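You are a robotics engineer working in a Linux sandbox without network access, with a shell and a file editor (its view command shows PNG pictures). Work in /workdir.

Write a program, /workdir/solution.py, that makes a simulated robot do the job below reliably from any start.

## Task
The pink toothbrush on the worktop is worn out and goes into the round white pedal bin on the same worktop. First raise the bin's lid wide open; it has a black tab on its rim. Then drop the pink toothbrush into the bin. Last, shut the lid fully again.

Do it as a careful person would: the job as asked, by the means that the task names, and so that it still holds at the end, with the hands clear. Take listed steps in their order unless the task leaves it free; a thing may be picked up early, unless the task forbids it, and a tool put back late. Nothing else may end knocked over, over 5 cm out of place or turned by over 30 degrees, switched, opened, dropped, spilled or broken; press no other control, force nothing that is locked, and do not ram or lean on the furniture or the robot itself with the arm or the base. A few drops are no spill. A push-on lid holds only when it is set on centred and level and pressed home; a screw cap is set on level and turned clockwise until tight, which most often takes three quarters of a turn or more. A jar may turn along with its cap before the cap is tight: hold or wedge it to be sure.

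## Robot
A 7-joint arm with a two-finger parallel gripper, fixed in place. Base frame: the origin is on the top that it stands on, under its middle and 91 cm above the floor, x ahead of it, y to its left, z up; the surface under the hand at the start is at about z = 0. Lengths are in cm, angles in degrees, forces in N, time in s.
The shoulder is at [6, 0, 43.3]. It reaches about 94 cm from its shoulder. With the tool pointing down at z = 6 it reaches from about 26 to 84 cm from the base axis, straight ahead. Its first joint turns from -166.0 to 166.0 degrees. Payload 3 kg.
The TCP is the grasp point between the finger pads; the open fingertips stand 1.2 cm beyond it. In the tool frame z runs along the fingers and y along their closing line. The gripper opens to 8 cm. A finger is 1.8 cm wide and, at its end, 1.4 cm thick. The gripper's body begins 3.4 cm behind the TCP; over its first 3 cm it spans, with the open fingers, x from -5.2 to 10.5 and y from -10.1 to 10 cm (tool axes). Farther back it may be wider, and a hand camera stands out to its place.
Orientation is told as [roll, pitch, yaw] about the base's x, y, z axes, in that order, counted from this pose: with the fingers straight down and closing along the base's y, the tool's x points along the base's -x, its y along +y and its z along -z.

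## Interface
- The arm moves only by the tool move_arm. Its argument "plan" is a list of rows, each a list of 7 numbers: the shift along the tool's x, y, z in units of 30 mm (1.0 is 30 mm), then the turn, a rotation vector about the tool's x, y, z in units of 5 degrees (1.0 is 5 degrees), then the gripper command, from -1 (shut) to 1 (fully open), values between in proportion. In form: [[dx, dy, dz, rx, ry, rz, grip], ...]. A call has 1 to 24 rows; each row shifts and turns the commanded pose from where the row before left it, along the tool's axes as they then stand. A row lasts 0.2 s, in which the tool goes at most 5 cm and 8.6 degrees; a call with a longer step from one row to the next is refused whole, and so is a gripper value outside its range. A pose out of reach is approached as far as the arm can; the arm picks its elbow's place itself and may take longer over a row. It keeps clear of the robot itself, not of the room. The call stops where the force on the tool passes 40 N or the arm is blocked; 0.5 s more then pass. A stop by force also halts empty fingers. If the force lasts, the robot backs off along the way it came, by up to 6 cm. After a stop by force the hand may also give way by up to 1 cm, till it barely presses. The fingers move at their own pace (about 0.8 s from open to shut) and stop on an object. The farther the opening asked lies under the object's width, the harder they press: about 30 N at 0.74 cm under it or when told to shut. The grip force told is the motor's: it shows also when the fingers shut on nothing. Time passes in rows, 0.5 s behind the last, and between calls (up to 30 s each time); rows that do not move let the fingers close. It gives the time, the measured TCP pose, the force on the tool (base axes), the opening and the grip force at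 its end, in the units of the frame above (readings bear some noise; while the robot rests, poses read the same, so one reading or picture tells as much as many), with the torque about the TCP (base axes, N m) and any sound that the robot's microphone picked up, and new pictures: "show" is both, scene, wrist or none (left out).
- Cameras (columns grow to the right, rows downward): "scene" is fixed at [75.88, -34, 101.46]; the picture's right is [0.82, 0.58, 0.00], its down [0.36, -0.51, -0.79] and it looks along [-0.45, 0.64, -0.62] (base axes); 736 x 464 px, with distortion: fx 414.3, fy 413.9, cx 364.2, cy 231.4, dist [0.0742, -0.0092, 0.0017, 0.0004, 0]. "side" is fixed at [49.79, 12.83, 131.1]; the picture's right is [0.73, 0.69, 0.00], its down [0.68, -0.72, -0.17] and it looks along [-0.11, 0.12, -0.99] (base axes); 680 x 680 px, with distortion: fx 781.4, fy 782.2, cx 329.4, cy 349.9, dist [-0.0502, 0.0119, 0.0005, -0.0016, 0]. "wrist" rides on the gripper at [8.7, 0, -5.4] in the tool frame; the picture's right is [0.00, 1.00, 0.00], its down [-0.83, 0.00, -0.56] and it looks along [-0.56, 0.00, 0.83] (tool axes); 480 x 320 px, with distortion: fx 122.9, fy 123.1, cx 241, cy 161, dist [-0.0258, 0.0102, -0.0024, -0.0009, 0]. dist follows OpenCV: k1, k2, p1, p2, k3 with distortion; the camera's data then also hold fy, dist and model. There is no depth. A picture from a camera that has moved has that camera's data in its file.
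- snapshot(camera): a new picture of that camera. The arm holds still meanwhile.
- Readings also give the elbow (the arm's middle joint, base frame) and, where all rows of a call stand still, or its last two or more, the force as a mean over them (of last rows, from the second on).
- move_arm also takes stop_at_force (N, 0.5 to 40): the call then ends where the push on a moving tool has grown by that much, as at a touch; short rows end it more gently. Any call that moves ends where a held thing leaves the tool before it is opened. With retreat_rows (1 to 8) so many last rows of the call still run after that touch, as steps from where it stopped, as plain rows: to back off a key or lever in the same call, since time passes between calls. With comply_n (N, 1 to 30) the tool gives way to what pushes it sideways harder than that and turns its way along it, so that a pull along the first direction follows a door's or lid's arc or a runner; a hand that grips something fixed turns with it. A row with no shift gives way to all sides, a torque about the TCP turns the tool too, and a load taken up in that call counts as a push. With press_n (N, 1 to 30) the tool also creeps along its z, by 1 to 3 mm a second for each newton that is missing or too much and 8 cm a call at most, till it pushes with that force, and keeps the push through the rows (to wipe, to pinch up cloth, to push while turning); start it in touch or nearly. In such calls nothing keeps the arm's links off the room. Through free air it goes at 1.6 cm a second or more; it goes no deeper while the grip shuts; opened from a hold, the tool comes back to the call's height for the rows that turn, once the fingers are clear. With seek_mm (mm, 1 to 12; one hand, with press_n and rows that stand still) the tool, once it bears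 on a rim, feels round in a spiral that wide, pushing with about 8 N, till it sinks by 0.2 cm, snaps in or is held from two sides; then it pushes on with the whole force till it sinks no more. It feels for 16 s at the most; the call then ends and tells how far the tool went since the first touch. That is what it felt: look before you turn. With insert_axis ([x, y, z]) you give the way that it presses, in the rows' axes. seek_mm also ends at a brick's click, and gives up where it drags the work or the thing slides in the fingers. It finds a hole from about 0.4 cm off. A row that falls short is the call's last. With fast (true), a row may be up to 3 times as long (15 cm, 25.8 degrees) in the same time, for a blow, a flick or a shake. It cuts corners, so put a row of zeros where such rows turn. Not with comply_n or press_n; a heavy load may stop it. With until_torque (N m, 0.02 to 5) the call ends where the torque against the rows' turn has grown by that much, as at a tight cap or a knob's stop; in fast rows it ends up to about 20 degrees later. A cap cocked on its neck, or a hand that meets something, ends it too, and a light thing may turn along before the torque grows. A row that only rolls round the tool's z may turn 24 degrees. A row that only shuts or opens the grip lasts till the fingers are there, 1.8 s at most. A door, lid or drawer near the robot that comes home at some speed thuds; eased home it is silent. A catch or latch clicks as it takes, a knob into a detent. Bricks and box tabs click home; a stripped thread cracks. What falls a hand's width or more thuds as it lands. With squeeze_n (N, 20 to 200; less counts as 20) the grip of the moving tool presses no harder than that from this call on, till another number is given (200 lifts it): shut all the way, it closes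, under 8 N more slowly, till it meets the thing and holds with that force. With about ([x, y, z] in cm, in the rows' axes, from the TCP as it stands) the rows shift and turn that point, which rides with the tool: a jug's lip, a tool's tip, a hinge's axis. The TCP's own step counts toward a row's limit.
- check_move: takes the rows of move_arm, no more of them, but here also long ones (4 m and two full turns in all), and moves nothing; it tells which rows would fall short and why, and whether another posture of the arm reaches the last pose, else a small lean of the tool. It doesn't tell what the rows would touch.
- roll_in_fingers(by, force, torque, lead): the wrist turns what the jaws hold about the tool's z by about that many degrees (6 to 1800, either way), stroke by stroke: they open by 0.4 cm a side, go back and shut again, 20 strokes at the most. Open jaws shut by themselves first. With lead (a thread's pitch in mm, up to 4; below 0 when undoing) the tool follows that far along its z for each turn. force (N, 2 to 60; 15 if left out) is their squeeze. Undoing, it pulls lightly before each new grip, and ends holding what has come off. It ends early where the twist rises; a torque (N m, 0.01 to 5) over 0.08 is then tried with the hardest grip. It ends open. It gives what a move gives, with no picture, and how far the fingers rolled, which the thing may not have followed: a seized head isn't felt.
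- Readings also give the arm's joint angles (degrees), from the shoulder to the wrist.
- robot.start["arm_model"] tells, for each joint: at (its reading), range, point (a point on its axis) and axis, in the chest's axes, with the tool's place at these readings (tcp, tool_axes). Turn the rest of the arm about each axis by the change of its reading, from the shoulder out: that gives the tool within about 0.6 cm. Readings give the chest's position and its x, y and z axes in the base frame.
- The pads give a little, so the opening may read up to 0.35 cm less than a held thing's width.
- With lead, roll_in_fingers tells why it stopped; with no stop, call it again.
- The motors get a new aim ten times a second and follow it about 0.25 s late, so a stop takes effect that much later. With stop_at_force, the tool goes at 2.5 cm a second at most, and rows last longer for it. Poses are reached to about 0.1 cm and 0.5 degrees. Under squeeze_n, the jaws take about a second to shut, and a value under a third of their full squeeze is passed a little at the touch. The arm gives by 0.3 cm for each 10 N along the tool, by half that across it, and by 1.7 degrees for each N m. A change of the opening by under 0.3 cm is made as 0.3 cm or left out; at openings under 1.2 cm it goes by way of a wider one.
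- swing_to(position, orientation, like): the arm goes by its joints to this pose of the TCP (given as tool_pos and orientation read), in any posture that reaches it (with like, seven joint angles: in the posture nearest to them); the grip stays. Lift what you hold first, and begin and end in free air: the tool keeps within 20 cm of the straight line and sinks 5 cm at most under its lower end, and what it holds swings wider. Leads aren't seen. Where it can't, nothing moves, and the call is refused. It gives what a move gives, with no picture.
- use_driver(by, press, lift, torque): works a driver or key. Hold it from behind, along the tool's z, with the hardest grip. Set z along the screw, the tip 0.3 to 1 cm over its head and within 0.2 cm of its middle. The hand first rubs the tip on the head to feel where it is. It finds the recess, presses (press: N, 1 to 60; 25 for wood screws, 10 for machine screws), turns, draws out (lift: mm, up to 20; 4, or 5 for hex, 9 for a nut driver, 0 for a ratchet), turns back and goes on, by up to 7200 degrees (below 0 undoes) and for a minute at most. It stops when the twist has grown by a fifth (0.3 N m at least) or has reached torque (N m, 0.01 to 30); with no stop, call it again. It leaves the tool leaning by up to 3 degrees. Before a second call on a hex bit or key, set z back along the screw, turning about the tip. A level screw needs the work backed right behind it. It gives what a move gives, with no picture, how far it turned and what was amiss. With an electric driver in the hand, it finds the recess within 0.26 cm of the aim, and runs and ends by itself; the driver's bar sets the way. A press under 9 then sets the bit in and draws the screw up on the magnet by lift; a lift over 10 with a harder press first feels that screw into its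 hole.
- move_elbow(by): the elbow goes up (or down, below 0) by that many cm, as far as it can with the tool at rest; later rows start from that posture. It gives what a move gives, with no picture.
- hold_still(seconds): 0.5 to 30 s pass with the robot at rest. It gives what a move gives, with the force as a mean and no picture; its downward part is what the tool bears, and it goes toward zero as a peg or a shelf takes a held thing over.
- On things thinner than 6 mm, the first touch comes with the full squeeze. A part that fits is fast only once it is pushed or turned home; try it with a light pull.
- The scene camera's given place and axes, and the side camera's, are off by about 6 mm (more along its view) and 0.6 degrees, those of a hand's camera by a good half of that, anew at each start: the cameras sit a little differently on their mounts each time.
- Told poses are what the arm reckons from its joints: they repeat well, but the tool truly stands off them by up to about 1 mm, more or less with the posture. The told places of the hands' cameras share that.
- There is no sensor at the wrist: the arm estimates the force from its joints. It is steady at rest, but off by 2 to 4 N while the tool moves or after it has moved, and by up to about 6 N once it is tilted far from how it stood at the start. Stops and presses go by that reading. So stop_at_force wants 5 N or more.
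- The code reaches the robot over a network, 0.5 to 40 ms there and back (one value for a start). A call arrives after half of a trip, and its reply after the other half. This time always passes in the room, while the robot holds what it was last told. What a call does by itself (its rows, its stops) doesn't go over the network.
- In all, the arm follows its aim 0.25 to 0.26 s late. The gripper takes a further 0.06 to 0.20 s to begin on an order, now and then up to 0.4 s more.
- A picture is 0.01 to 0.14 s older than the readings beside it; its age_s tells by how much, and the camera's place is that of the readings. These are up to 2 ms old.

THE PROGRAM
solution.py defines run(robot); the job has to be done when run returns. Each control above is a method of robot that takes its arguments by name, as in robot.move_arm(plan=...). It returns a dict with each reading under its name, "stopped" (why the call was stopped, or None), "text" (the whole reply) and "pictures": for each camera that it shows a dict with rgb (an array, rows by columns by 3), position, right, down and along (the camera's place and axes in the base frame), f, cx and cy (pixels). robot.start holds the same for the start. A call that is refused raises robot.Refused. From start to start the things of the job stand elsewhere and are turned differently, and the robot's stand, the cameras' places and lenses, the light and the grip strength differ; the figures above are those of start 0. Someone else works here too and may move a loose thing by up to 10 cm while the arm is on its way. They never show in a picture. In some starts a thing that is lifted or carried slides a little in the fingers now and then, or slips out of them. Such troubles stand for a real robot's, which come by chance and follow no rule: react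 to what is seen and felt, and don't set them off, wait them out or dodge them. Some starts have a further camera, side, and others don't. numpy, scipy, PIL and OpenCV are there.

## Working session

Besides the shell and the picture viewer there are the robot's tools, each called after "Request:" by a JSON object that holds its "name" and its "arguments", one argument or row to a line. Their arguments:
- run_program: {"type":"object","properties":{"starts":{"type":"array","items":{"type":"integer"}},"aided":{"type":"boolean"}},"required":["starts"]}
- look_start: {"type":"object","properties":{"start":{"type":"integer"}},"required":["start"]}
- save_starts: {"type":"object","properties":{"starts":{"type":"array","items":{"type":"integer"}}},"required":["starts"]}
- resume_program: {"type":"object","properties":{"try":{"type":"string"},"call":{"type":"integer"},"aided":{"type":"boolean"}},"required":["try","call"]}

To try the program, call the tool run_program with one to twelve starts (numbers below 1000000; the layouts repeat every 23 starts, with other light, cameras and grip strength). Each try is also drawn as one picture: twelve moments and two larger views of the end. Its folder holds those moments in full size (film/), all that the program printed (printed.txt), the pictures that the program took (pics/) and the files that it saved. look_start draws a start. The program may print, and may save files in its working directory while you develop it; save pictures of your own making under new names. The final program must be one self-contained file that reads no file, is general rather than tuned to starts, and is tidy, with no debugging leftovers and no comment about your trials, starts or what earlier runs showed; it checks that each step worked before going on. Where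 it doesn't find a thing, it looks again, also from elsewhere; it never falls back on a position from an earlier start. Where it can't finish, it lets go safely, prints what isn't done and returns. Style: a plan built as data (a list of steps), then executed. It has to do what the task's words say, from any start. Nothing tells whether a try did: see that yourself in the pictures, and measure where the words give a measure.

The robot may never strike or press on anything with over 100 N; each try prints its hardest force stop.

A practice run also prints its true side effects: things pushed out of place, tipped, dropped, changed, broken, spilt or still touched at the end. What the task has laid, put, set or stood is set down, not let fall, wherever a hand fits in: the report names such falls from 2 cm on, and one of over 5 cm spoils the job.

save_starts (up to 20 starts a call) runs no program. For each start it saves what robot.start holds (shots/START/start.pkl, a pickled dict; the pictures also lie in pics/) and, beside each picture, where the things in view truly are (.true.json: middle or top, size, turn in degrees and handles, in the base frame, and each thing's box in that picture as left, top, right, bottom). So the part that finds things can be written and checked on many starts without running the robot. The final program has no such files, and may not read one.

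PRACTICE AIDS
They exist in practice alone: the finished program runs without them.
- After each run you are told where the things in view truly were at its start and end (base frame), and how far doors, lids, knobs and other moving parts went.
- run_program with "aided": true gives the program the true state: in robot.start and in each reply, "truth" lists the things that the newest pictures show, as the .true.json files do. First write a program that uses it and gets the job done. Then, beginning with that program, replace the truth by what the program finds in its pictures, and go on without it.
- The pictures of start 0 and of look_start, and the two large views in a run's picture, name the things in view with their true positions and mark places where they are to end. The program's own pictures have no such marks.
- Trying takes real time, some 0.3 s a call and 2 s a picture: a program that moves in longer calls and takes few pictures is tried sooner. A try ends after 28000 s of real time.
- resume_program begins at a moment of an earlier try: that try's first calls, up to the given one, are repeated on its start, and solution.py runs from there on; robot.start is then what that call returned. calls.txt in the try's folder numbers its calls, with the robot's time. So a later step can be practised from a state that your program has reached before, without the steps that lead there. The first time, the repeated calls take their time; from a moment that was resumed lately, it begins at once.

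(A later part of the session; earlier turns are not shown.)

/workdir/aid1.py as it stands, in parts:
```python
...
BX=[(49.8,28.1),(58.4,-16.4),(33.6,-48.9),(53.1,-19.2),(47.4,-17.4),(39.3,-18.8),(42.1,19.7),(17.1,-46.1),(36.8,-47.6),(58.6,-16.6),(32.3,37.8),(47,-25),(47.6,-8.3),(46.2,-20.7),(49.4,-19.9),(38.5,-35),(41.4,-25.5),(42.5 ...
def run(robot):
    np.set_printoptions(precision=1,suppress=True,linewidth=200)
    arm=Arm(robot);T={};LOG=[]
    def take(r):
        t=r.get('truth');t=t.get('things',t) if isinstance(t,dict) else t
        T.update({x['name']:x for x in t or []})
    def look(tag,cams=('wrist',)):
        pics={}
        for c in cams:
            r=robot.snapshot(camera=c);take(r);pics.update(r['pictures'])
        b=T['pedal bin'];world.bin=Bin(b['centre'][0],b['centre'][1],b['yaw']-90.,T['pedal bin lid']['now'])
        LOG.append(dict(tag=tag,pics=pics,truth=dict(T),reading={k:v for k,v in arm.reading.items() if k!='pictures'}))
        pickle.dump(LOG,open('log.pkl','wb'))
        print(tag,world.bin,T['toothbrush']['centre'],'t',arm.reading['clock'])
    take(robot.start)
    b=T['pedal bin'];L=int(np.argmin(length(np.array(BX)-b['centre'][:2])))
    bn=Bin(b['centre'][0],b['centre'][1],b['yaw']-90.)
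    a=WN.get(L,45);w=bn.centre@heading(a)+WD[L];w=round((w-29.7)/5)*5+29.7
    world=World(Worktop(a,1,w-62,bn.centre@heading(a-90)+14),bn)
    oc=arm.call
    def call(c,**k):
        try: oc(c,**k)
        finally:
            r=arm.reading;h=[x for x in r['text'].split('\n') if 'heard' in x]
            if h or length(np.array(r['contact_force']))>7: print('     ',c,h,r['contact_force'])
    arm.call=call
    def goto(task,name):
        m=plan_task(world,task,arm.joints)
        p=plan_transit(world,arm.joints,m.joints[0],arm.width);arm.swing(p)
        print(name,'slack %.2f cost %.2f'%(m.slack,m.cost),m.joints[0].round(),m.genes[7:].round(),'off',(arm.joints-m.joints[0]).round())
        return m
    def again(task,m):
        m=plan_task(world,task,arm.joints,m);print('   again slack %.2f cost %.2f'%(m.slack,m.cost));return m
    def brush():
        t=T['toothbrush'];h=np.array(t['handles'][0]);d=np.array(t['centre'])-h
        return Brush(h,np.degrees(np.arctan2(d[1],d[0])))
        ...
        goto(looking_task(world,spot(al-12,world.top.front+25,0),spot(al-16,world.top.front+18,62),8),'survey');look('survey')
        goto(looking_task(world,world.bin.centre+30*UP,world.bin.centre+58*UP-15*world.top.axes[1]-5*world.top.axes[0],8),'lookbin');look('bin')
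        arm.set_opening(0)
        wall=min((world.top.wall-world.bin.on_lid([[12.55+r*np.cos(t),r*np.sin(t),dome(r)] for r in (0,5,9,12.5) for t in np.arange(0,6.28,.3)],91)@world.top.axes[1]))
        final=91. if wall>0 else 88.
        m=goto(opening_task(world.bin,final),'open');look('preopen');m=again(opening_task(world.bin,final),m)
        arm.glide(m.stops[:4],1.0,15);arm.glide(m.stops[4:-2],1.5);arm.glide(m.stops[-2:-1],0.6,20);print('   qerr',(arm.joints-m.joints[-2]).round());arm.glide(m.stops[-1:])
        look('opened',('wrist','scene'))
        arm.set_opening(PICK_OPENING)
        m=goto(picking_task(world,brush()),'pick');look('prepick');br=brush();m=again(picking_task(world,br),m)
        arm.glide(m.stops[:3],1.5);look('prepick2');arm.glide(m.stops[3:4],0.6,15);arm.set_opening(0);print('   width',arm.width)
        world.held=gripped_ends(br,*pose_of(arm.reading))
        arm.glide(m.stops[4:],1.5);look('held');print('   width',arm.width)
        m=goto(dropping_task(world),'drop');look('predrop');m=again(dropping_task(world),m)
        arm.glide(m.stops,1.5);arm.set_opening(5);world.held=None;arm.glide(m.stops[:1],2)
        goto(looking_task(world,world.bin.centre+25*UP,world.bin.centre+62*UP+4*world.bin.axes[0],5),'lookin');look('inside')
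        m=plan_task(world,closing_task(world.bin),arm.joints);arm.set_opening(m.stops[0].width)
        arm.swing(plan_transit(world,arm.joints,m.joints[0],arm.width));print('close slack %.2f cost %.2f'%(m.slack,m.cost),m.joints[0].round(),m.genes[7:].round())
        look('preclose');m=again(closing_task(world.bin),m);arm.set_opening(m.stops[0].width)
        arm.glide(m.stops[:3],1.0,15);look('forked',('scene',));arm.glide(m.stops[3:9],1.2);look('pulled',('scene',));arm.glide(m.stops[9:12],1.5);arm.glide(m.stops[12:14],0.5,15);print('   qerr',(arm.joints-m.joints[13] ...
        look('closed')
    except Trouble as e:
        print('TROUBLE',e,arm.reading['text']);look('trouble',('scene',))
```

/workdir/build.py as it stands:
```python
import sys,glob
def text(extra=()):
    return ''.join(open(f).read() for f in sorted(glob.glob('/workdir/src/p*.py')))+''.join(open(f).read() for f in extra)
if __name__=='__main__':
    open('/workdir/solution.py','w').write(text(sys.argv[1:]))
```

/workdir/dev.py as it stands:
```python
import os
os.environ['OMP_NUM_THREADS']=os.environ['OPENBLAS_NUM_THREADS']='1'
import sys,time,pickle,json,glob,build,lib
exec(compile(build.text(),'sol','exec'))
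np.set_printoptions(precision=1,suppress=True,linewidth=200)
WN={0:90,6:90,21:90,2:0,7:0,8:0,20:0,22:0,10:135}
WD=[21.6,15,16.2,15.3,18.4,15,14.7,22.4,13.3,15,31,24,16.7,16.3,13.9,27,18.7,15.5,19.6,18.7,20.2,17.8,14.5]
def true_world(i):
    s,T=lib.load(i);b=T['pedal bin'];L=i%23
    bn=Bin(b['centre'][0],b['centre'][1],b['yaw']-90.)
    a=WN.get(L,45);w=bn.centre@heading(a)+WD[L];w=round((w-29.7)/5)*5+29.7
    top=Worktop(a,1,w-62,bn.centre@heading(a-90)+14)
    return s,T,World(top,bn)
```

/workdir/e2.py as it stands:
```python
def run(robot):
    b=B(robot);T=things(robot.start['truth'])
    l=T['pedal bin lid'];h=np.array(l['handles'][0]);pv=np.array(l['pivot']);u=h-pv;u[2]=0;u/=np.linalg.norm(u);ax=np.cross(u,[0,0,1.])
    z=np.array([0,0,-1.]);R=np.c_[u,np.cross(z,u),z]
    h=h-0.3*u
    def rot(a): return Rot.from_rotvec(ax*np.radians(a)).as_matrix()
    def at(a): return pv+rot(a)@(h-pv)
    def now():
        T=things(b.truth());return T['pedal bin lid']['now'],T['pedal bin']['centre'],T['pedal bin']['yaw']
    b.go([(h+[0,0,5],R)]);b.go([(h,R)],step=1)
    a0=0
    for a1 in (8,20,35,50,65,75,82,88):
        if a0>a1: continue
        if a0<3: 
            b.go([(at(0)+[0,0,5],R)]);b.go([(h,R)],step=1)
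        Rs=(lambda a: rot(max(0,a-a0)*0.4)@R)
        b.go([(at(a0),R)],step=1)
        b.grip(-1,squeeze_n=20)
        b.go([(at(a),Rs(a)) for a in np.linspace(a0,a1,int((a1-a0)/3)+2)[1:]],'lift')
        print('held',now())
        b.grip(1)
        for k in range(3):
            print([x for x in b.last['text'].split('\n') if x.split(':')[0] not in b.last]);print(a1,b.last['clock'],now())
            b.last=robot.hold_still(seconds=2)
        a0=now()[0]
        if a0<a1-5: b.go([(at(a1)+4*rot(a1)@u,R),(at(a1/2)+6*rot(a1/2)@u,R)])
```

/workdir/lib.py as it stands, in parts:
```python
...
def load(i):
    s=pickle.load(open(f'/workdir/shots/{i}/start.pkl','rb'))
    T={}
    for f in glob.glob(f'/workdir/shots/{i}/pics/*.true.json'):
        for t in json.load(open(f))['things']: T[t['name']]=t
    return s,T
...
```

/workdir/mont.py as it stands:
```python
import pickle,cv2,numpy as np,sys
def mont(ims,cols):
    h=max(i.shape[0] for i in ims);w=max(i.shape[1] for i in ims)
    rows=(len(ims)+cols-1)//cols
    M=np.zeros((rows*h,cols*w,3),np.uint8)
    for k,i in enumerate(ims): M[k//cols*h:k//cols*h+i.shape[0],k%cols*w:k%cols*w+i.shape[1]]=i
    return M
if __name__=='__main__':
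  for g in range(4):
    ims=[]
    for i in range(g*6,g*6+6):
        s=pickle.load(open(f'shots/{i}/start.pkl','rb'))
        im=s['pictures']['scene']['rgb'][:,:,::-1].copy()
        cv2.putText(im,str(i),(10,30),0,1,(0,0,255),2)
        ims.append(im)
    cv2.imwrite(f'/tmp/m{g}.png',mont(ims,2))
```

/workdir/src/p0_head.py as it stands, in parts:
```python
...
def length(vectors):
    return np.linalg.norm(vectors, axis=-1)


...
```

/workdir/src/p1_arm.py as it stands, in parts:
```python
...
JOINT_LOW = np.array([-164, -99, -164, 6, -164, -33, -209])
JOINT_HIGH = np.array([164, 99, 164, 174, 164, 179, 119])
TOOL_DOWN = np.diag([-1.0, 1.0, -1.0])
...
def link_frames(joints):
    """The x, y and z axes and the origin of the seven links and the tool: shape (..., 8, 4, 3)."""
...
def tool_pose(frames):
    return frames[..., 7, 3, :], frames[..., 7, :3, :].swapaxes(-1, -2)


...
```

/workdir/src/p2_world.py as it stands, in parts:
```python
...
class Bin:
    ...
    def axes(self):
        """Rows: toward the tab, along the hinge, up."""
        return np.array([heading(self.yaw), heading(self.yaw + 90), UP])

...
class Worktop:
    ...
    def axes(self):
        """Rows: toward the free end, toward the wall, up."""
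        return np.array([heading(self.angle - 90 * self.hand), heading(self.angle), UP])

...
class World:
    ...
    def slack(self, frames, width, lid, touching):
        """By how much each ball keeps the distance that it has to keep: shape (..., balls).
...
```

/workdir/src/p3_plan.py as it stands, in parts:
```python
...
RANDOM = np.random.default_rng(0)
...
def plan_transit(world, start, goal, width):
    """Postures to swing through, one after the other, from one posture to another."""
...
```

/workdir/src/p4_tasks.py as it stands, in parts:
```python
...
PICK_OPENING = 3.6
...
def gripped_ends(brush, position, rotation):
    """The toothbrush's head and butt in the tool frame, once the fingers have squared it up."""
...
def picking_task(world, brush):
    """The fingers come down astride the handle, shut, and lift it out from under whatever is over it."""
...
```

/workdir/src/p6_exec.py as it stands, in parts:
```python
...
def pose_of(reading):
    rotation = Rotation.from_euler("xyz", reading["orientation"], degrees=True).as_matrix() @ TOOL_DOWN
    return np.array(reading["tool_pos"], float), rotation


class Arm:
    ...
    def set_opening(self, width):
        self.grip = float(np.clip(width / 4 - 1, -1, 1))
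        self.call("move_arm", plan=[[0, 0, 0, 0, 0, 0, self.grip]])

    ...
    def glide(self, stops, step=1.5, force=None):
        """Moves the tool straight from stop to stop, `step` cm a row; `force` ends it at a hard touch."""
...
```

View /tmp/a.png

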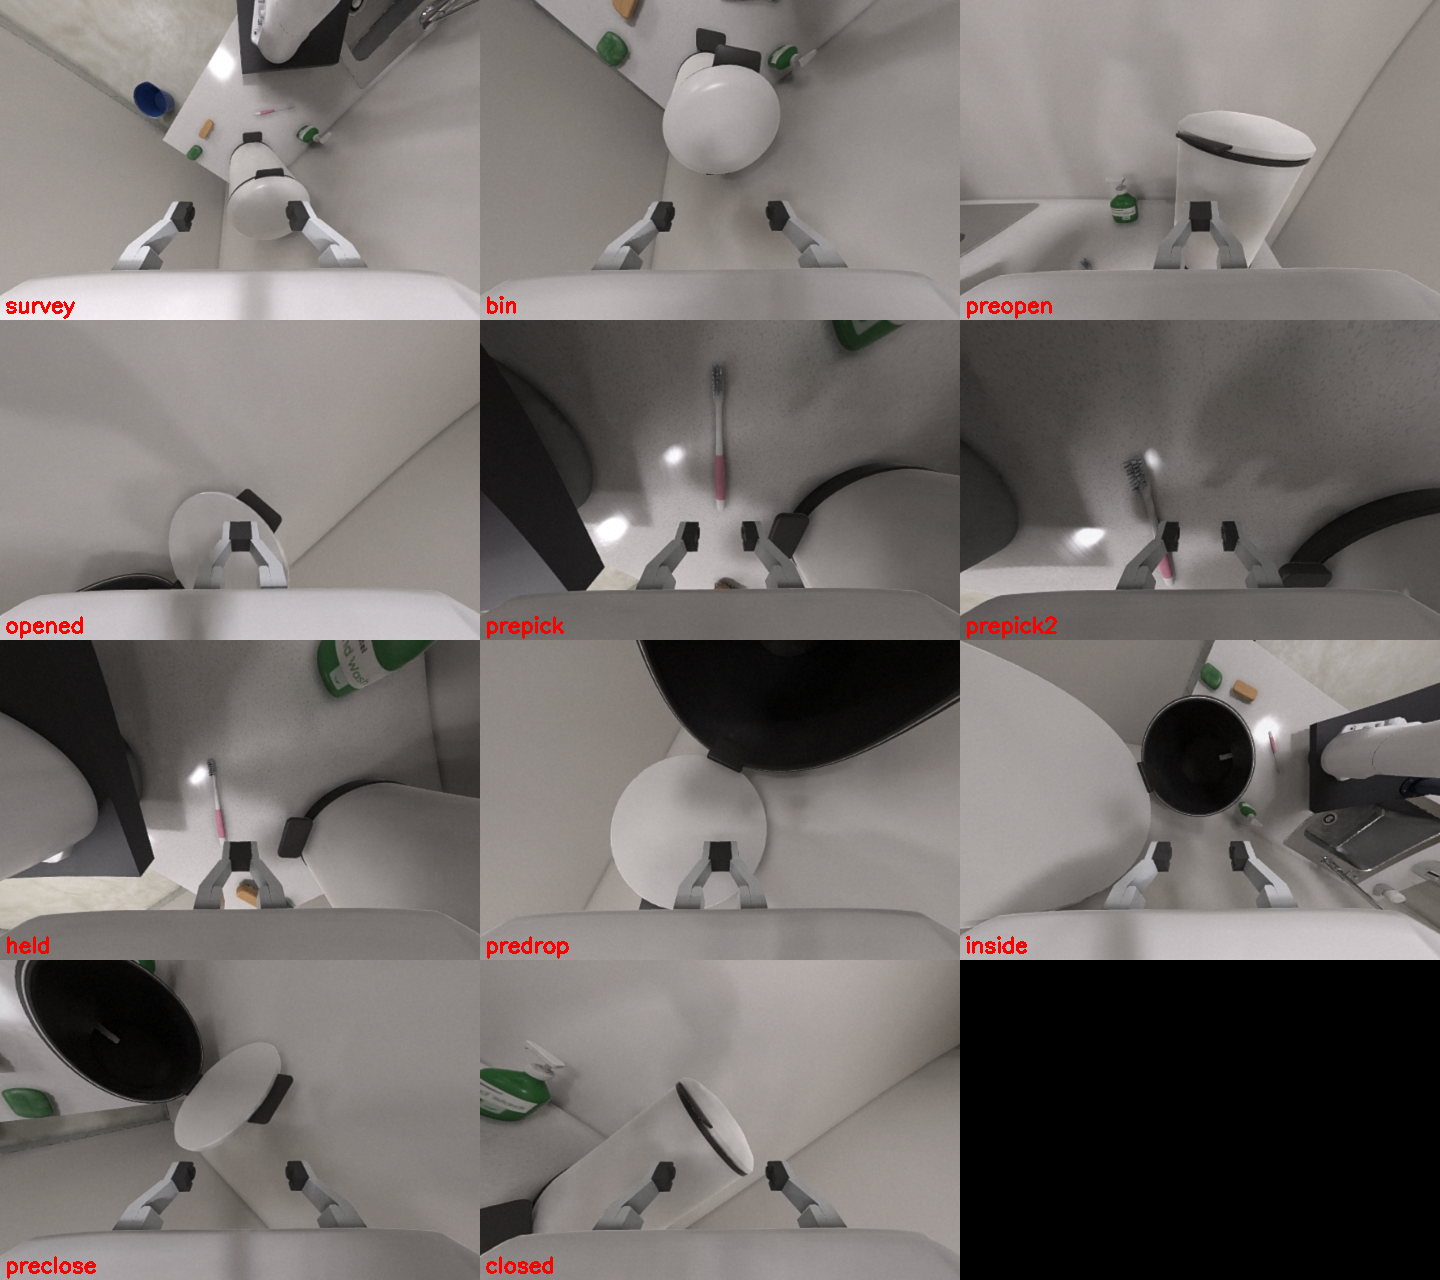

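```bash
cd /workdir; python - <<'EOF'
s=open('aid1.py').read()
s=s.replace("def run(robot):\n","def run(robot):\n    out=open('out.txt','w')\n    def print(*a): out.write(' '.join(map(str,a))+'\\n');out.flush()\n")
old=s[s.index("        arm.set_opening(PICK_OPENING)"):s.index("        m=goto(dropping_task")]
new='''        for k in range(3):
            arm.set_opening(PICK_OPENING)
            m=goto(picking_task(world,brush()),'pick');look('prepick');br=brush();m=again(picking_task(world,br),m)
            arm.glide(m.stops[:3],1.5);look('prepick2')
            if length(brush().grip-br.grip)>.5:
                arm.glide(m.stops[:1]);continue
            arm.glide(m.stops[3:4],0.6,15);arm.set_opening(0);print('   width',arm.width)
            world.held=gripped_ends(br,*pose_of(arm.reading))
            arm.glide(m.stops[4:],1.5);look('held');print('   width',arm.width)
            break
'''
s=s.replace(old,new).replace("look('forked',('scene',));","").replace("look('pulled',('scene',));","")
s=s.replace("print('TROUBLE'","import builtins;builtins.print('TROUBLE',e);print('TROUBLE'")
open('aid1.py','w').write(s)
EOF
python build.py aid1.py
```

```text
(no output)
```

Request:
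{"name": "run_program", "arguments": {
  "starts": [1,2,3,5,6,8,13,17,20,22],
  "aided": true
}}

```text
start 1: the program ran to its end; ended at 49 s after 37 calls; force stops 0; side effects: toothbrush is still touched; picture: runs/012_start1/film.png
truly, at the start (base frame, cm): pedal bin lid middle [58.4, -16.3, 36.3], turned to -0.0 degrees (shut 0.0, open 94.0); toothbrush middle [33.2, -2.0, 0.8], turned 76.0 degrees; pedal bin middle [58.4, -16.4, 17.3], turned -161.0 degrees
truly, at the end (base frame, cm): pedal bin lid middle [62.9, -29.7, 47.5], turned to 90.5 degrees (shut 0.0, open 94.0); toothbrush middle [43.3, 8.8, 25.6], turned 112.0 degrees; pedal bin middle [58.4, -16.4, 17.3], turned -161.0 degrees; soap dispenser pump middle [36.6, 14.0, 15.8], slid to -0.0 (shut 0.0, open 1.3); soap dispenser middle [37.3, 13.3, 6.9], turned -45.0 degrees; pedal middle [53.6, -2.2, 3.9], turned to -0.0 degrees (shut 0.0, open 6.0); nail brush middle [33.6, -25.8, 1.7], turned -40.0 degrees
truly, parts that move: pedal bin lid turns from 0 (shut) to 94 (open) degrees: -0 at the start, -0 to 90.5 on the way, 90.5 at the end; soap dispenser pump slides from 0 (shut) to 13 (open) mm: -0 at the start, -0 to -0 on the way, -0 at the end; pedal turns from 0 (shut) to 6 (open) degrees: -0 at the start, -0 to -0 on the way, -0 at the end
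TROUBLE the robot refused a move (it found no way there; nothing moved)

start 2: the program ran to its end; ended at 87 s after 57 calls; force stops 0; side effects: none; picture: runs/012_start2/film.png
truly, at the start (base frame, cm): pedal bin lid middle [33.7, -48.8, 36.3], turned to -0.0 degrees (shut 0.0, open 94.0); toothbrush middle [11.6, -19.1, 0.8], turned 168.0 degrees; pedal bin middle [33.6, -48.9, 17.3], turned 135.0 degrees
truly, at the end (base frame, cm): pedal bin lid middle [33.7, -48.8, 36.3], turned to -0.0 degrees (shut 0.0, open 94.0); toothbrush middle [35.1, -49.7, 3.2], turned 151.0 degrees; pedal bin middle [33.6, -48.9, 17.3], turned 135.0 degrees; soap dispenser pump middle [40.8, -16.0, 15.8], slid to -0.0 (shut 0.0, open 1.3); pedal middle [44.3, -38.4, 3.9], turned to -0.0 degrees (shut 0.0, open 6.0); soap dispenser middle [40.8, -17.0, 6.9], turned -90.0 degrees
truly, parts that move: pedal bin lid turns from 0 (shut) to 94 (open) degrees: -0 at the start, -0 to 90.1 on the way, -0 at the end; soap dispenser pump slides from 0 (shut) to 13 (open) mm: -0 at the start, -0 to -0 on the way, -0 at the end; pedal turns from 0 (shut) to 6 (open) degrees: -0 at the start, -0 to -0 on the way, -0 at the end; second sink unit drawer slides from 0 (shut) to 475 (open) mm: 0 at the start, 0 to 0 on the way, 0 at the end

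start 3: the program ran to its end; ended at 93 s after 63 calls; force stops 0; side effects: none; picture: runs/012_start3/film.png
truly, at the start (base frame, cm): pedal bin lid middle [53.0, -19.2, 36.3], turned to -0.0 degrees (shut 0.0, open 94.0); toothbrush middle [16.6, -16.1, 0.8], turned 163.0 degrees; pedal bin middle [53.1, -19.2, 17.3], turned -64.0 degrees
truly, at the end (base frame, cm): pedal bin lid middle [53.1, -20.7, 36.3], turned to -0.0 degrees (shut 0.0, open 94.0); toothbrush middle [55.5, -21.0, 3.2], turned -144.0 degrees; pedal bin middle [53.2, -20.7, 17.3], turned -59.0 degrees; pedal middle [40.4, -28.5, 3.9], turned to -0.0 degrees (shut 0.0, open 6.0); nail brush middle [25.7, -33.7, 1.7], turned -40.0 degrees; bar of soap middle [37.0, -42.2, 1.5], turned -50.0 degrees
truly, parts that move: pedal bin lid turns from 0 (shut) to 94 (open) degrees: -0 at the start, -0 to 89.1 on the way, -0 at the end; pedal turns from 0 (shut) to 6 (open) degrees: -0 at the start, -0 to -0 on the way, -0 at the end; soap dispenser pump slides from 0 (shut) to 13 (open) mm: -0 at the start, -0 to -0 on the way, -0 at the end

start 5: the program ran to its end; ended at 92 s after 63 calls; force stops 0; side effects: none; picture: runs/012_start5/film.png
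truly, at the start (base frame, cm): pedal bin lid middle [39.4, -18.9, 36.3], turned to -0.0 degrees (shut 0.0, open 94.0); toothbrush middle [1.6, -26.4, 0.8], turned 29.0 degrees; pedal bin middle [39.3, -18.8, 17.3], turned 67.0 degrees
truly, at the end (base frame, cm): pedal bin lid middle [39.2, -18.8, 36.3], turned to -0.0 degrees (shut 0.0, open 94.0); toothbrush middle [38.1, -18.0, 3.2], turned -24.0 degrees; pedal bin middle [39.1, -18.8, 17.3], turned 66.0 degrees; pedal middle [52.8, -24.8, 3.9], turned to -0.0 degrees (shut 0.0, open 6.0)
truly, parts that move: pedal bin lid turns from 0 (shut) to 94 (open) degrees: -0 at the start, -0 to 89.9 on the way, -0 at the end; pedal turns from 0 (shut) to 6 (open) degrees: -0 at the start, -0 to -0 on the way, -0 at the end; soap dispenser pump slides from 0 (shut) to 13 (open) mm: -0 at the start, -0 to -0 on the way, -0 at the end; top sink unit drawer slides from 0 (shut) to 475 (open) mm: 0 at the start, 0 to 0 on the way, 0 at the end; second sink unit drawer slides from 0 (shut) to 475 (open) mm: 0 at the start, 0 to 0 on the way, 0 at the end

start 6: the program ran to its end; ended at 82 s after 56 calls; force stops 0; side effects: none; picture: runs/012_start6/film.png
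truly, at the start (base frame, cm): pedal bin lid middle [42.0, 19.7, 36.3], turned to -0.0 degrees (shut 0.0, open 94.0); toothbrush middle [13.0, -21.6, 0.8], turned -15.0 degrees; pedal bin middle [42.1, 19.7, 17.3], turned -88.0 degrees
truly, at the end (base frame, cm): pedal bin lid middle [56.1, 20.1, 47.5], turned to 90.0 degrees (shut 0.0, open 94.0); toothbrush middle [41.7, 21.2, 3.2], turned -55.0 degrees; pedal bin middle [42.2, 19.5, 17.3], turned -87.0 degrees
truly, parts that move: pedal bin lid turns from 0 (shut) to 94 (open) degrees: -0 at the start, -0 to 90 on the way, 90 at the end; soap dispenser pump slides from 0 (shut) to 13 (open) mm: -0 at the start, -0 to -0 on the way, -0 at the end; pedal turns from 0 (shut) to 6 (open) degrees: -0 at the start, -0 to -0 on the way, -0 at the end; top sink unit drawer slides from 0 (shut) to 475 (open) mm: 0 at the start, 0 to 0 on the way, 0 at the end; second sink unit drawer slides from 0 (shut) to 475 (open) mm: 0 at the start, 0 to 0 on the way, 0 at the end
TROUBLE the robot refused a move (it found no way there; nothing moved)

start 8: the program ran to its end; ended at 87 s after 61 calls; force stops 0; side effects: none; picture: runs/012_start8/film.png
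truly, at the start (base frame, cm): pedal bin lid middle [36.8, -47.7, 36.3], turned to -0.0 degrees (shut 0.0, open 94.0); toothbrush middle [10.3, -18.4, 0.8], turned 98.0 degrees; pedal bin middle [36.8, -47.6, 17.3], turned -25.0 degrees
truly, at the end (base frame, cm): pedal bin lid middle [33.5, -47.3, 36.3], turned to -0.0 degrees (shut 0.0, open 94.0); toothbrush middle [34.8, -47.8, 3.2], turned 132.0 degrees; pedal bin middle [33.6, -47.2, 17.3], turned -22.0 degrees; pedal middle [27.9, -61.1, 3.9], turned to -0.0 degrees (shut 0.0, open 6.0); bar of soap middle [8.2, -56.0, 1.5], turned -95.0 degrees; nail brush middle [6.2, -42.0, 1.7], turned -85.0 degrees
truly, parts that move: pedal bin lid turns from 0 (shut) to 94 (open) degrees: -0 at the start, -0 to 88.8 on the way, -0 at the end; pedal turns from 0 (shut) to 6 (open) degrees: -0 at the start, -0 to -0 on the way, -0 at the end; soap dispenser pump slides from 0 (shut) to 13 (open) mm: -0 at the start, -0 to -0 on the way, -0 at the end; top sink unit drawer slides from 0 (shut) to 475 (open) mm: 0 at the start, 0 to 0 on the way, 0 at the end; second sink unit drawer slides from 0 (shut) to 475 (open) mm: 0 at the start, 0 to 0 on the way, 0 at the end

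start 13: the program ran to its end; ended at 59 s after 37 calls; force stops 0; side effects: none; picture: runs/012_start13/film.png
truly, at the start (base frame, cm): pedal bin lid middle [46.2, -20.6, 36.3], turned to -0.0 degrees (shut 0.0, open 94.0); toothbrush middle [2.4, -28.7, 0.8], turned -123.0 degrees; pedal bin middle [46.2, -20.7, 17.3], turned -178.0 degrees
truly, at the end (base frame, cm): pedal bin lid middle [46.8, -34.8, 47.5], turned to 89.8 degrees (shut 0.0, open 94.0); toothbrush middle [3.2, -31.0, 0.8], turned -124.0 degrees; pedal bin middle [46.1, -20.9, 17.3], turned -177.0 degrees; nail brush middle [23.4, -42.1, 1.7], turned -40.0 degrees; top sink unit drawer middle [21.4, -25.0, -12.3], slid to 0.0 (shut 0.0, open 47.5); bar of soap middle [34.7, -50.6, 1.5], turned -50.0 degrees; second sink unit drawer middle [21.4, -25.0, -26.9], slid to 0.0 (shut 0.0, open 47.5)
truly, parts that move: pedal bin lid turns from 0 (shut) to 94 (open) degrees: -0 at the start, -0 to 89.8 on the way, 89.8 at the end; soap dispenser pump slides from 0 (shut) to 13 (open) mm: -0 at the start, -0 to -0 on the way, -0 at the end; pedal turns from 0 (shut) to 6 (open) degrees: -0 at the start, -0 to -0 on the way, -0 at the end; top sink unit drawer slides from 0 (shut) to 475 (open) mm: 0 at the start, 0 to 0 on the way, 0 at the end; second sink unit drawer slides from 0 (shut) to 475 (open) mm: 0 at the start, 0 to 0 on the way, 0 at the end
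TROUBLE a move was stopped (stopped in row 6: the held thing left the tool; the commanded pose is now the measured one)

start 17: the program ran to its end; ended at 46 s after 32 calls; force stops 0; side effects: toothbrush on the floor; picture: runs/012_start17/film.png
truly, at the start (base frame, cm): pedal bin lid middle [42.4, -22.4, 36.3], turned to -0.0 degrees (shut 0.0, open 94.0); toothbrush middle [4.2, -24.5, 0.8], turned -177.0 degrees; pedal bin middle [42.5, -22.3, 17.3], turned -40.0 degrees
truly, at the end (base frame, cm): pedal bin lid middle [50.9, -12.4, 47.6], turned to 87.9 degrees (shut 0.0, open 94.0); toothbrush middle [70.3, -61.0, -32.4], turned -117.0 degrees; pedal bin middle [42.1, -22.6, 17.3], turned -41.0 degrees; pedal middle [32.2, -33.9, 3.9], turned to -0.0 degrees (shut 0.0, open 6.0); bar of soap middle [22.0, -44.9, 1.5], turned -50.0 degrees; nail brush middle [10.7, -36.4, 1.7], turned -40.0 degrees; soap dispenser pump middle [26.0, 3.4, 15.8], slid to -0.0 (shut 0.0, open 1.3)
truly, parts that move: pedal bin lid turns from 0 (shut) to 94 (open) degrees: -0 at the start, -0 to 87.9 on the way, 87.9 at the end; pedal turns from 0 (shut) to 6 (open) degrees: -0 at the start, -0 to -0 on the way, -0 at the end; soap dispenser pump slides from 0 (shut) to 13 (open) mm: -0 at the start, -0 to -0 on the way, -0 at the end; top sink unit drawer slides from 0 (shut) to 475 (open) mm: 0 at the start, 0 to 0 on the way, 0 at the end
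TROUBLE a move was stopped (the held thing left the tool; the commanded pose is now the measured one)

start 20: the program ran to its end; ended at 55 s after 39 calls; force stops 0; side effects: none; picture: runs/012_start20/film.png
truly, at the start (base frame, cm): pedal bin lid middle [29.4, -48.0, 36.3], turned to -0.0 degrees (shut 0.0, open 94.0); toothbrush middle [7.2, -22.1, 0.8], turned 10.0 degrees; pedal bin middle [29.5, -48.0, 17.3], turned -114.0 degrees
truly, at the end (base frame, cm): pedal bin lid middle [42.3, -53.6, 47.5], turned to 90.4 degrees (shut 0.0, open 94.0); toothbrush middle [14.3, -15.5, 0.8], turned 9.0 degrees; pedal bin middle [29.5, -48.0, 17.3], turned -114.0 degrees; top sink unit drawer middle [12.5, -32.8, -12.3], slid to 0.0 (shut 0.0, open 47.5); soap dispenser middle [40.8, -17.0, 6.9], turned -90.0 degrees; pedal middle [15.8, -42.0, 3.9], turned to -0.0 degrees (shut 0.0, open 6.0); nail brush middle [5.4, -42.0, 1.7], turned -85.0 degrees; soap dispenser pump middle [40.8, -16.0, 15.8], slid to -0.0 (shut 0.0, open 1.3); second sink unit drawer middle [12.5, -32.8, -26.9], slid to 0.0 (shut 0.0, open 47.5); bar of soap middle [7.4, -56.0, 1.5], turned -95.0 degrees
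truly, parts that move: pedal bin lid turns from 0 (shut) to 94 (open) degrees: -0 at the start, -0 to 90.4 on the way, 90.4 at the end; pedal turns from 0 (shut) to 6 (open) degrees: -0 at the start, -0 to -0 on the way, -0 at the end; soap dispenser pump slides from 0 (shut) to 13 (open) mm: -0 at the start, -0 to -0 on the way, -0 at the end; top sink unit drawer slides from 0 (shut) to 475 (open) mm: 0 at the start, 0 to 0 on the way, 0 at the end; second sink unit drawer slides from 0 (shut) to 475 (open) mm: 0 at the start, 0 to 0 on the way, 0 at the end
TROUBLE a move was stopped (stopped in row 2: the held thing left the tool; the commanded pose is now the measured one)

start 22: the program ran to its end; ended at 83 s after 57 calls; force stops 0; side effects: none; picture: runs/012_start22/film.png
truly, at the start (base frame, cm): pedal bin lid middle [35.1, -51.7, 36.3], turned to -0.0 degrees (shut 0.0, open 94.0); toothbrush middle [12.1, -21.8, 0.8], turned -169.0 degrees; pedal bin middle [35.2, -51.7, 17.3], turned -71.0 degrees
truly, at the end (base frame, cm): pedal bin lid middle [32.4, -50.5, 36.3], turned to -0.0 degrees (shut 0.0, open 94.0); toothbrush middle [31.5, -52.1, 3.2], turned 56.0 degrees; pedal bin middle [32.5, -50.5, 17.3], turned -79.0 degrees; pedal middle [17.7, -53.3, 3.9], turned to -0.0 degrees (shut 0.0, open 6.0); bar of soap middle [7.3, -56.0, 1.5], turned -95.0 degrees; nail brush middle [5.3, -42.0, 1.7], turned -85.0 degrees
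truly, parts that move: pedal bin lid turns from 0 (shut) to 94 (open) degrees: -0 at the start, -0 to 92.5 on the way, -0 at the end; pedal turns from 0 (shut) to 6 (open) degrees: -0 at the start, -0 to -0 on the way, -0 at the end; top sink unit drawer slides from 0 (shut) to 475 (open) mm: 0 at the start, 0 to 0 on the way, 0 at the end; soap dispenser pump slides from 0 (shut) to 13 (open) mm: -0 at the start, -0 to -0 on the way, -0 at the end
```

```bash
cd /workdir; for s in 1 6 13 17 20; do echo "== $s"; grep -v "^survey\|^lookbin\|^bin\|^preopen\|again\|qerr" runs/012_start$s/out.txt | tail -n 22 | grep -v "^chest\|^torque\|^elbow\|^orient" | cut -c1-170 | sed 's/  */ /g' | tail -n 14; done; cat runs/012_start17/calls.txt | tail -12 | cut -c1-200
```

```text
== 1
opened Bin(x=58.4, y=-16.4, yaw=-251.0, lid=90.5) [33.2, -2.0, 0.8] t 29.6
pick slack 0.83 cost 0.31 [-100. 53. 62. 163. -104. 49. -20.] [20. 21. 9.] off [ 2. -3. -1. -0. 1. -3. 1.]
prepick Bin(x=58.4, y=-16.4, yaw=-251.0, lid=90.5) [33.2, -2.0, 0.8] t 39.2
prepick2 Bin(x=58.4, y=-16.4, yaw=-251.0, lid=90.5) [33.2, -2.0, 0.8] t 41.2
 width 1.29
held Bin(x=58.4, y=-16.4, yaw=-251.0, lid=90.5) [37.5, 0.0, 14.8] t 47.1
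 width 1.29
TROUBLE the robot refused a move (it found no way there; nothing moved) clock: 49.0
tool_pos: [43.74, 6.99, 25.18]
contact_force: [-1.5, -1.3, -0.1]
gripper_width: 1.29
gripper_force: 25.8
joint angles: [-105.2, 63.5, 70.2, 160.2, -108.2, 13.8, -42.3]
trouble Bin(x=58.4, y=-16.4, yaw=-251.0, lid=90.5) [43.3, 8.8, 25.6] t 49.0
== 6
held Bin(x=42.2, y=19.5, yaw=-177.0, lid=90.0) [14.1, -25.2, 14.8] t 54.2
 width 1.06
drop slack 1.00 cost 0.23 [ 28. -28. -26. 155. 74. 72. 31.] [3.] off [-1. 0. 1. -0. -0. 0. 0.]
predrop Bin(x=42.2, y=19.5, yaw=-177.0, lid=90.0) [41.7, 19.5, 47.2] t 64.5
 move_arm ['heard: thud'] [0.1, 0.0, 1.1]
lookin slack 0.99 cost 0.04 [ 20. -20. 0. 121. 8. 85. 36.] [] off [-0. 0. 0. -0. 0. 0. -0.]
inside Bin(x=42.2, y=19.5, yaw=-177.0, lid=90.0) [41.7, 21.2, 3.2] t 72.2
TROUBLE the robot refused a move (it found no way there; nothing moved) clock: 82.1
tool_pos: [38.48, 21.32, 70.2]
contact_force: [0.7, 1.1, -0.2]
gripper_width: 5.72
gripper_force: 0.0
joint angles: [22.4, -40.6, 0.6, 124.1, 22.4, 76.1, 6.6]
trouble Bin(x=42.2, y=19.5, yaw=-177.0, lid=90.0) [41.7, 21.2, 3.2] t 82.1
== 13
opened Bin(x=46.1, y=-20.9, yaw=-267.0, lid=89.8) [2.4, -28.7, 0.8] t 43.8
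pick slack 0.85 cost 0.29 [ -6. -51. -119. 159. -91. 44. 82.] [ 27. 5. -13.] off [ 0. 0. -0. 0. -0. -1. 0.]
prepick Bin(x=46.1, y=-20.9, yaw=-267.0, lid=89.8) [2.4, -28.7, 0.8] t 52.8
prepick2 Bin(x=46.1, y=-20.9, yaw=-267.0, lid=89.8) [2.4, -28.7, 0.8] t 54.7
 width 1.22
TROUBLE a move was stopped (stopped in row 6: the held thing left the tool; the commanded pose is now the measured one) clock: 58.8
tool_pos: [3.89, -30.38, 6.74]
contact_force: [0.2, -0.2, -1.7]
gripper_width: 0.0
gripper_force: 24.2
joint angles: [2.5, -57.6, -126.2, 152.5, -96.4, 45.4, 86.8]
joints allow a turn about the tool's z of: [30.0, -290.0]
stopped in row 6: the held thing left the tool; the commanded pose is now the measured one
trouble Bin(x=46.1, y=-20.9, yaw=-267.0, lid=89.8) [3.2, -31.0, 0.8] t 58.8
== 17
 move_arm [] [-0.9, 1.9, 7.0]
 width 0.99
held Bin(x=42.1, y=-22.6, yaw=-131.0, lid=87.9) [2.4, -28.1, 14.4] t 41.7
 width 0.94
 swing_to ['heard: thud'] [1.2, 1.8, 1.6]
TROUBLE a move was stopped (the held thing left the tool; the commanded pose is now the measured one) clock: 45.8
tool_pos: [25.8, -33.83, 39.25]
contact_force: [1.2, 1.8, 1.6]
gripper_width: 0.0
gripper_force: 34.4
joint angles: [-20.5, -7.9, -70.1, 148.6, 68.6, 90.4, -6.2]
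heard: thud
stopped: the held thing left the tool; the commanded pose is now the measured one
trouble Bin(x=42.1, y=-22.6, yaw=-131.0, lid=87.9) [71.1, -62.0, -28.5] t 45.8
== 20
pick slack 0.19 cost 2.58 [-131. 72. 64. 155. -85. 93. 26.] [ 40. 14. -12.] off [ 3. -5. -1. 0. 2. -5. -0.]
prepick Bin(x=29.5, y=-48.0, yaw=-204.0, lid=90.4) [14.3, -15.6, 0.8] t 49.1
prepick2 Bin(x=29.5, y=-48.0, yaw=-204.0, lid=90.4) [14.3, -15.6, 0.8] t 51.2
 move_arm [] [1.3, -0.6, 9.8]
 width 1.01
TROUBLE a move was stopped (stopped in row 2: the held thing left the tool; the commanded pose is now the measured one) clock: 54.9
tool_pos: [14.35, -15.53, 4.16]
contact_force: [1.0, 1.2, 0.4]
gripper_width: 0.0
gripper_force: 28.4
joint angles: [-131.6, 66.2, 51.0, 157.0, -95.2, 82.7, 25.4]
joints allow a turn about the tool's z of: [90.0, -10.0]
stopped in row 2: the held thing left the tool; the commanded pose is now the measured one
trouble Bin(x=29.5, y=-48.0, yaw=-204.0, lid=90.4) [14.3, -15.5, 0.8] t 54.9
21 34.0 s swing_to
22 34.0 s snapshot
23 36.0 s move_arm
24 36.1 s snapshot
25 37.6 s move_arm
26 38.8 s move_arm
27 41.7 s move_arm
28 41.8 s snapshot
29 43.3 s swing_to
30 44.6 s swing_to
31 45.8 s swing_to
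32 45.9 s snapshot
```

```bash
cd /workdir; python - <<'EOF'
import pickle,cv2
from mont import mont
ims=[]
for s in (13,17,20,2):
    L=pickle.load(open(f'runs/012_start{s}/log.pkl','rb'))
    for e in L:
        if e['tag'] in('prepick2','held'):
            im=e['pics']['wrist']['rgb'][:,:,::-1].copy();cv2.putText(im,str(s)+e['tag'],(5,im.shape[0]-8),0,.7,(0,0,255),2);ims.append(im)
cv2.imwrite('/tmp/a.png',mont(ims,3))
EOF
```

```text
(no output)
```

View /tmp/a.png

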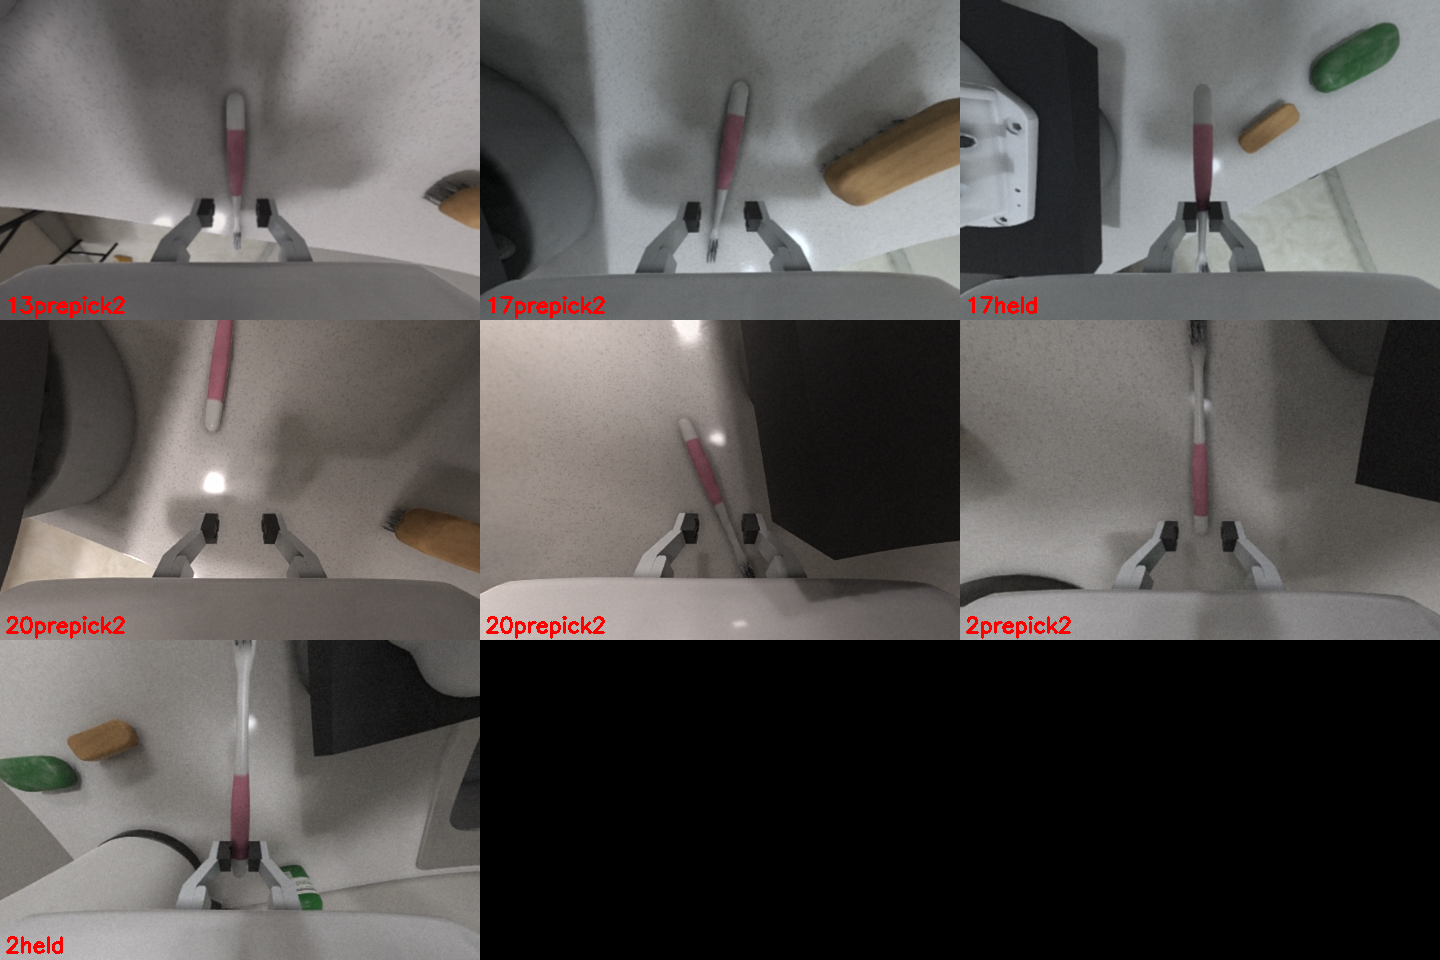

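```bash
cd /workdir; python - <<'EOF'
s=open('aid1.py').read()
head=s[:s.index("    oc=arm.call")]
head+='''    H=[]
    for it in range(45):
        for k in range(3000):
            q=RANDOM.uniform(JOINT_LOW+12,JOINT_HIGH-12);F=link_frames(q)
            p=F[7,3]
            if world.slack(F,8.,0.,False).min()>0.5 and p[2]<75 and p@world.top.axes[0]>0 and abs(q[0])<130 and (it%2 or q[3]>145): break
        try: P=plan_transit(world,arm.joints,q,8.)
        except Trouble: continue
        begin=arm.joints;ok=True
        for end in P:
            hops=int(np.ceil((abs(end-begin)/[25,25,30,30,40,35,50]).max()-0.02))
            for j in np.linspace(begin,end,hops+1)[1:]:
                q0=arm.joints;t0=arm.reading['clock']
                position,rotation=tool_pose(link_frames(j));angles=Rotation.from_matrix(rotation@TOOL_DOWN).as_euler("xyz",degrees=True)
                try: arm.call("swing_to",position=position.tolist(),orientation=angles.tolist(),like=j.tolist());H.append((q0,j,arm.joints,'ok',arm.reading['clock']-t0))
                except Trouble as e: H.append((q0,j,arm.joints,str(e),0));ok=False;break
            if not ok: break
            begin=end
        pickle.dump(H,open('hops.pkl','wb'))
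'''
open('aid2.py','w').write(head)
EOF
python build.py aid2.py
```

```text
(no output)
```

Request:
{"name": "run_program", "arguments": {
  "starts": [6,20],
  "aided": true
}}

```text
start 6: the program ran to its end; ended at 342 s after 229 calls; force stops 0; side effects: none; picture: runs/013_start6/film.png
truly, at the start (base frame, cm): pedal bin lid middle [42.0, 19.7, 36.3], turned to -0.0 degrees (shut 0.0, open 94.0); toothbrush middle [13.0, -21.6, 0.8], turned -15.0 degrees; pedal bin middle [42.1, 19.7, 17.3], turned -88.0 degrees
truly, at the end (base frame, cm): pedal bin lid middle [42.0, 19.7, 36.3], turned to -0.0 degrees (shut 0.0, open 94.0); toothbrush middle [13.0, -21.6, 0.8], turned -15.0 degrees; pedal bin middle [42.1, 19.7, 17.3], turned -88.0 degrees; nail brush middle [28.8, -13.2, 1.7], turned 5.0 degrees
truly, parts that move: pedal bin lid turns from 0 (shut) to 94 (open) degrees: -0 at the start, -0 to -0 on the way, -0 at the end; top sink unit drawer slides from 0 (shut) to 475 (open) mm: 0 at the start, 0 to 0 on the way, 0 at the end; pedal turns from 0 (shut) to 6 (open) degrees: -0 at the start, -0 to -0 on the way, -0 at the end; second sink unit drawer slides from 0 (shut) to 475 (open) mm: 0 at the start, 0 to 0 on the way, 0 at the end; soap dispenser pump slides from 0 (shut) to 13 (open) mm: -0 at the start, -0 to -0 on the way, -0 at the end

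start 20: the program ran to its end; ended at 440 s after 278 calls; force stops 0; side effects: none; picture: runs/013_start20/film.png
truly, at the start (base frame, cm): pedal bin lid middle [29.4, -48.0, 36.3], turned to -0.0 degrees (shut 0.0, open 94.0); toothbrush middle [7.2, -22.1, 0.8], turned 10.0 degrees; pedal bin middle [29.5, -48.0, 17.3], turned -114.0 degrees
truly, at the end (base frame, cm): pedal bin lid middle [29.4, -48.0, 36.3], turned to -0.0 degrees (shut 0.0, open 94.0); toothbrush middle [7.2, -22.1, 0.8], turned 10.0 degrees; pedal bin middle [29.5, -48.0, 17.3], turned -114.0 degrees; nail brush middle [5.4, -42.0, 1.7], turned -85.0 degrees; pedal middle [15.8, -42.0, 3.9], turned to -0.0 degrees (shut 0.0, open 6.0)
truly, parts that move: pedal bin lid turns from 0 (shut) to 94 (open) degrees: -0 at the start, -0 to -0 on the way, -0 at the end; pedal turns from 0 (shut) to 6 (open) degrees: -0 at the start, -0 to -0 on the way, -0 at the end; top sink unit drawer slides from 0 (shut) to 475 (open) mm: 0 at the start, 0 to 0 on the way, 0 at the end; soap dispenser pump slides from 0 (shut) to 13 (open) mm: -0 at the start, -0 to -0 on the way, -0 at the end; second sink unit drawer slides from 0 (shut) to 475 (open) mm: 0 at the start, 0 to 0 on the way, 0 at the end
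```

```bash
cd /workdir; cat > t_hops.py <<'EOF'
from dev import *
for f in sorted(glob.glob('runs/013*/hops.pkl')):
    H=pickle.load(open(f,'rb'));print(f,len(H),sum(h[3]!='ok' for h in H))
    dev=np.array([abs(h[2]-h[1]).max() for h in H if h[3]=='ok']);print('dev pct',np.percentile(dev,[50,90,99,100]))
    for q0,j,q1,r,t in H:
        if r!='ok' or abs(q1-j).max()>10: print(q0.round(),j.round(),(q1-j).round() if r=='ok' else '',r[-40:],link_frames(q0)[7,3].round(),link_frames(j)[7,3].round())
EOF
python t_hops.py | sed 's/  */ /g;s/\.//g' | head -50
```

```text
runs/013_start20/hopspkl 278 1
dev pct [ 15 55 248 409]
[ 35 -61 -3 76 -12 101 -10] [ 53 -69 22 77 11 107 -26] e (it found no way there; nothing moved) [ 10 -6 104] [-18 7 96]
[ 2 -3 -136 129 -42 43 20] [ -8 -2 -120 134 -52 41 18] [ 12 0 -12 0 1 -0 -0] ok [-37 -36 37] [-31 -39 35]
[ 5 -1 -132 134 -52 41 18] [ -17 0 -103 139 -63 39 16] [ 24 0 -24 0 -0 -0 0] ok [-31 -39 35] [-25 -42 33]
[ 61 -36 118 85 -28 140 51] [ 67 -53 88 94 -42 136 47] [-3 17 15 -3 -7 11 12] ok [-37 -1 58] [-32 6 69]
[ 64 -36 103 91 -49 147 59] [ 72 -70 58 102 -56 131 42] [ 11 20 9 -3 -11 17 11] ok [-31 6 69] [-18 -1 84]
[ 84 -50 67 99 -67 149 53] [ 78 -87 28 110 -70 127 37] [ 26 18 12 -1 -20 27 5] ok [-18 -1 84] [ 2 -18 89]
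[ -8 -8 -53 133 -53 157 -137] [ -26 1 -47 129 -40 160 -142] [ 12 0 -12 0 -0 -0 -1] ok [ 4 -27 59] [ 4 -25 58]
[ 24 56 -139 142 108 92 63] [ 34 71 -147 151 118 117 99] [ 13 -8 -5 -1 -8 -12 -5] ok [ 16 -47 65] [ 29 -33 70]
[-107 6 -12 133 69 88 -32] [-130 -1 11 131 63 85 -47] [ 24 0 -24 -0 -0 -0 -0] ok [ 2 -47 37] [ -0 -48 43]
[ 40 -78 -2 135 -108 20 9] [ 66 -87 18 111 -117 21 -2] [ 17 6 7 3 -3 14 -11] ok [20 11 98] [-20 -4 108]
[ 83 -81 25 113 -120 35 -13] [ 74 -76 40 110 -121 20 -7] [ 41 30 0 7 -11 34 -29] ok [-20 -4 108] [-38 8 98]
[ 115 -45 41 116 -132 54 -36] [ 81 -64 62 109 -125 20 -12] [ 26 35 -1 6 -7 28 -27] ok [-38 8 98] [-55 5 79]
[ 104 -6 142 122 -106 24 -10] [ 88 -3 146 130 -73 33 10] [ 10 -0 -11 0 1 -1 -0] ok [-20 -59 44] [-31 -46 39]
[ 99 -4 136 130 -72 32 9] [ 78 -1 146 138 -40 41 30] [ 16 0 -16 0 0 -0 0] ok [-31 -46 39] [-34 -31 32]
runs/013_start6/hopspkl 229 1
dev pct [ 16 49 325 759]
[ -18 -8 0 112 -66 99 -114] [-42 1 17 94 -57 101 -86] [ 20 0 -20 -0 0 0 -0] ok [ 44 -33 65] [ 45 -38 67]
[-125 45 63 133 39 89 -86] [-119 52 61 146 58 90 -59] [ 76 -26 -70 -3 20 42 -14] ok [ 39 -22 35] [ 42 -11 37]
[-43 26 -10 143 78 132 -74] [-111 58 57 159 78 91 -33] [ 72 -31 -55 -0 22 49 -1] ok [ 42 -12 37] [42 -3 39]
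[ 80 -32 -63 86 -46 126 1] [ 91 -44 -62 78 -42 156 -0] [-14 16 -5 3 6 -10 -16] ok [ 48 -18 69] [ 40 -18 70]
[ 0 82 -135 146 -25 141 85] [ -8 71 -116 145 -27 119 58] [ 7 -13 -3 -1 -3 6 12] ok [ 7 -5 61] [ -6 -11 59]
[ 81 -57 -62 126 -78 85 -87] [ 83 -84 -39 149 -107 63 -73] [-34 24 7 -2 13 -36 7] ok [ 59 -10 52] [48 8 71]
[-40 8 -34 101 -25 116 -9] [-61 -0 -23 91 -8 127 -11] [ 16 -0 -16 -0 0 0 -0] ok [ 10 -44 51] [ 7 -41 61]
[-63 11 -11 113 28 129 18] [-82 22 20 135 63 131 48] e (it found no way there; nothing moved) [ 26 -30 45] [ 37 -19 43]
[-22 3 -44 118 -38 109 -54] [ 4 -2 -66 121 -72 98 -89] [-24 1 24 -0 1 -1 -0] ok [ 9 -41 47] [ 9 -51 53]
```

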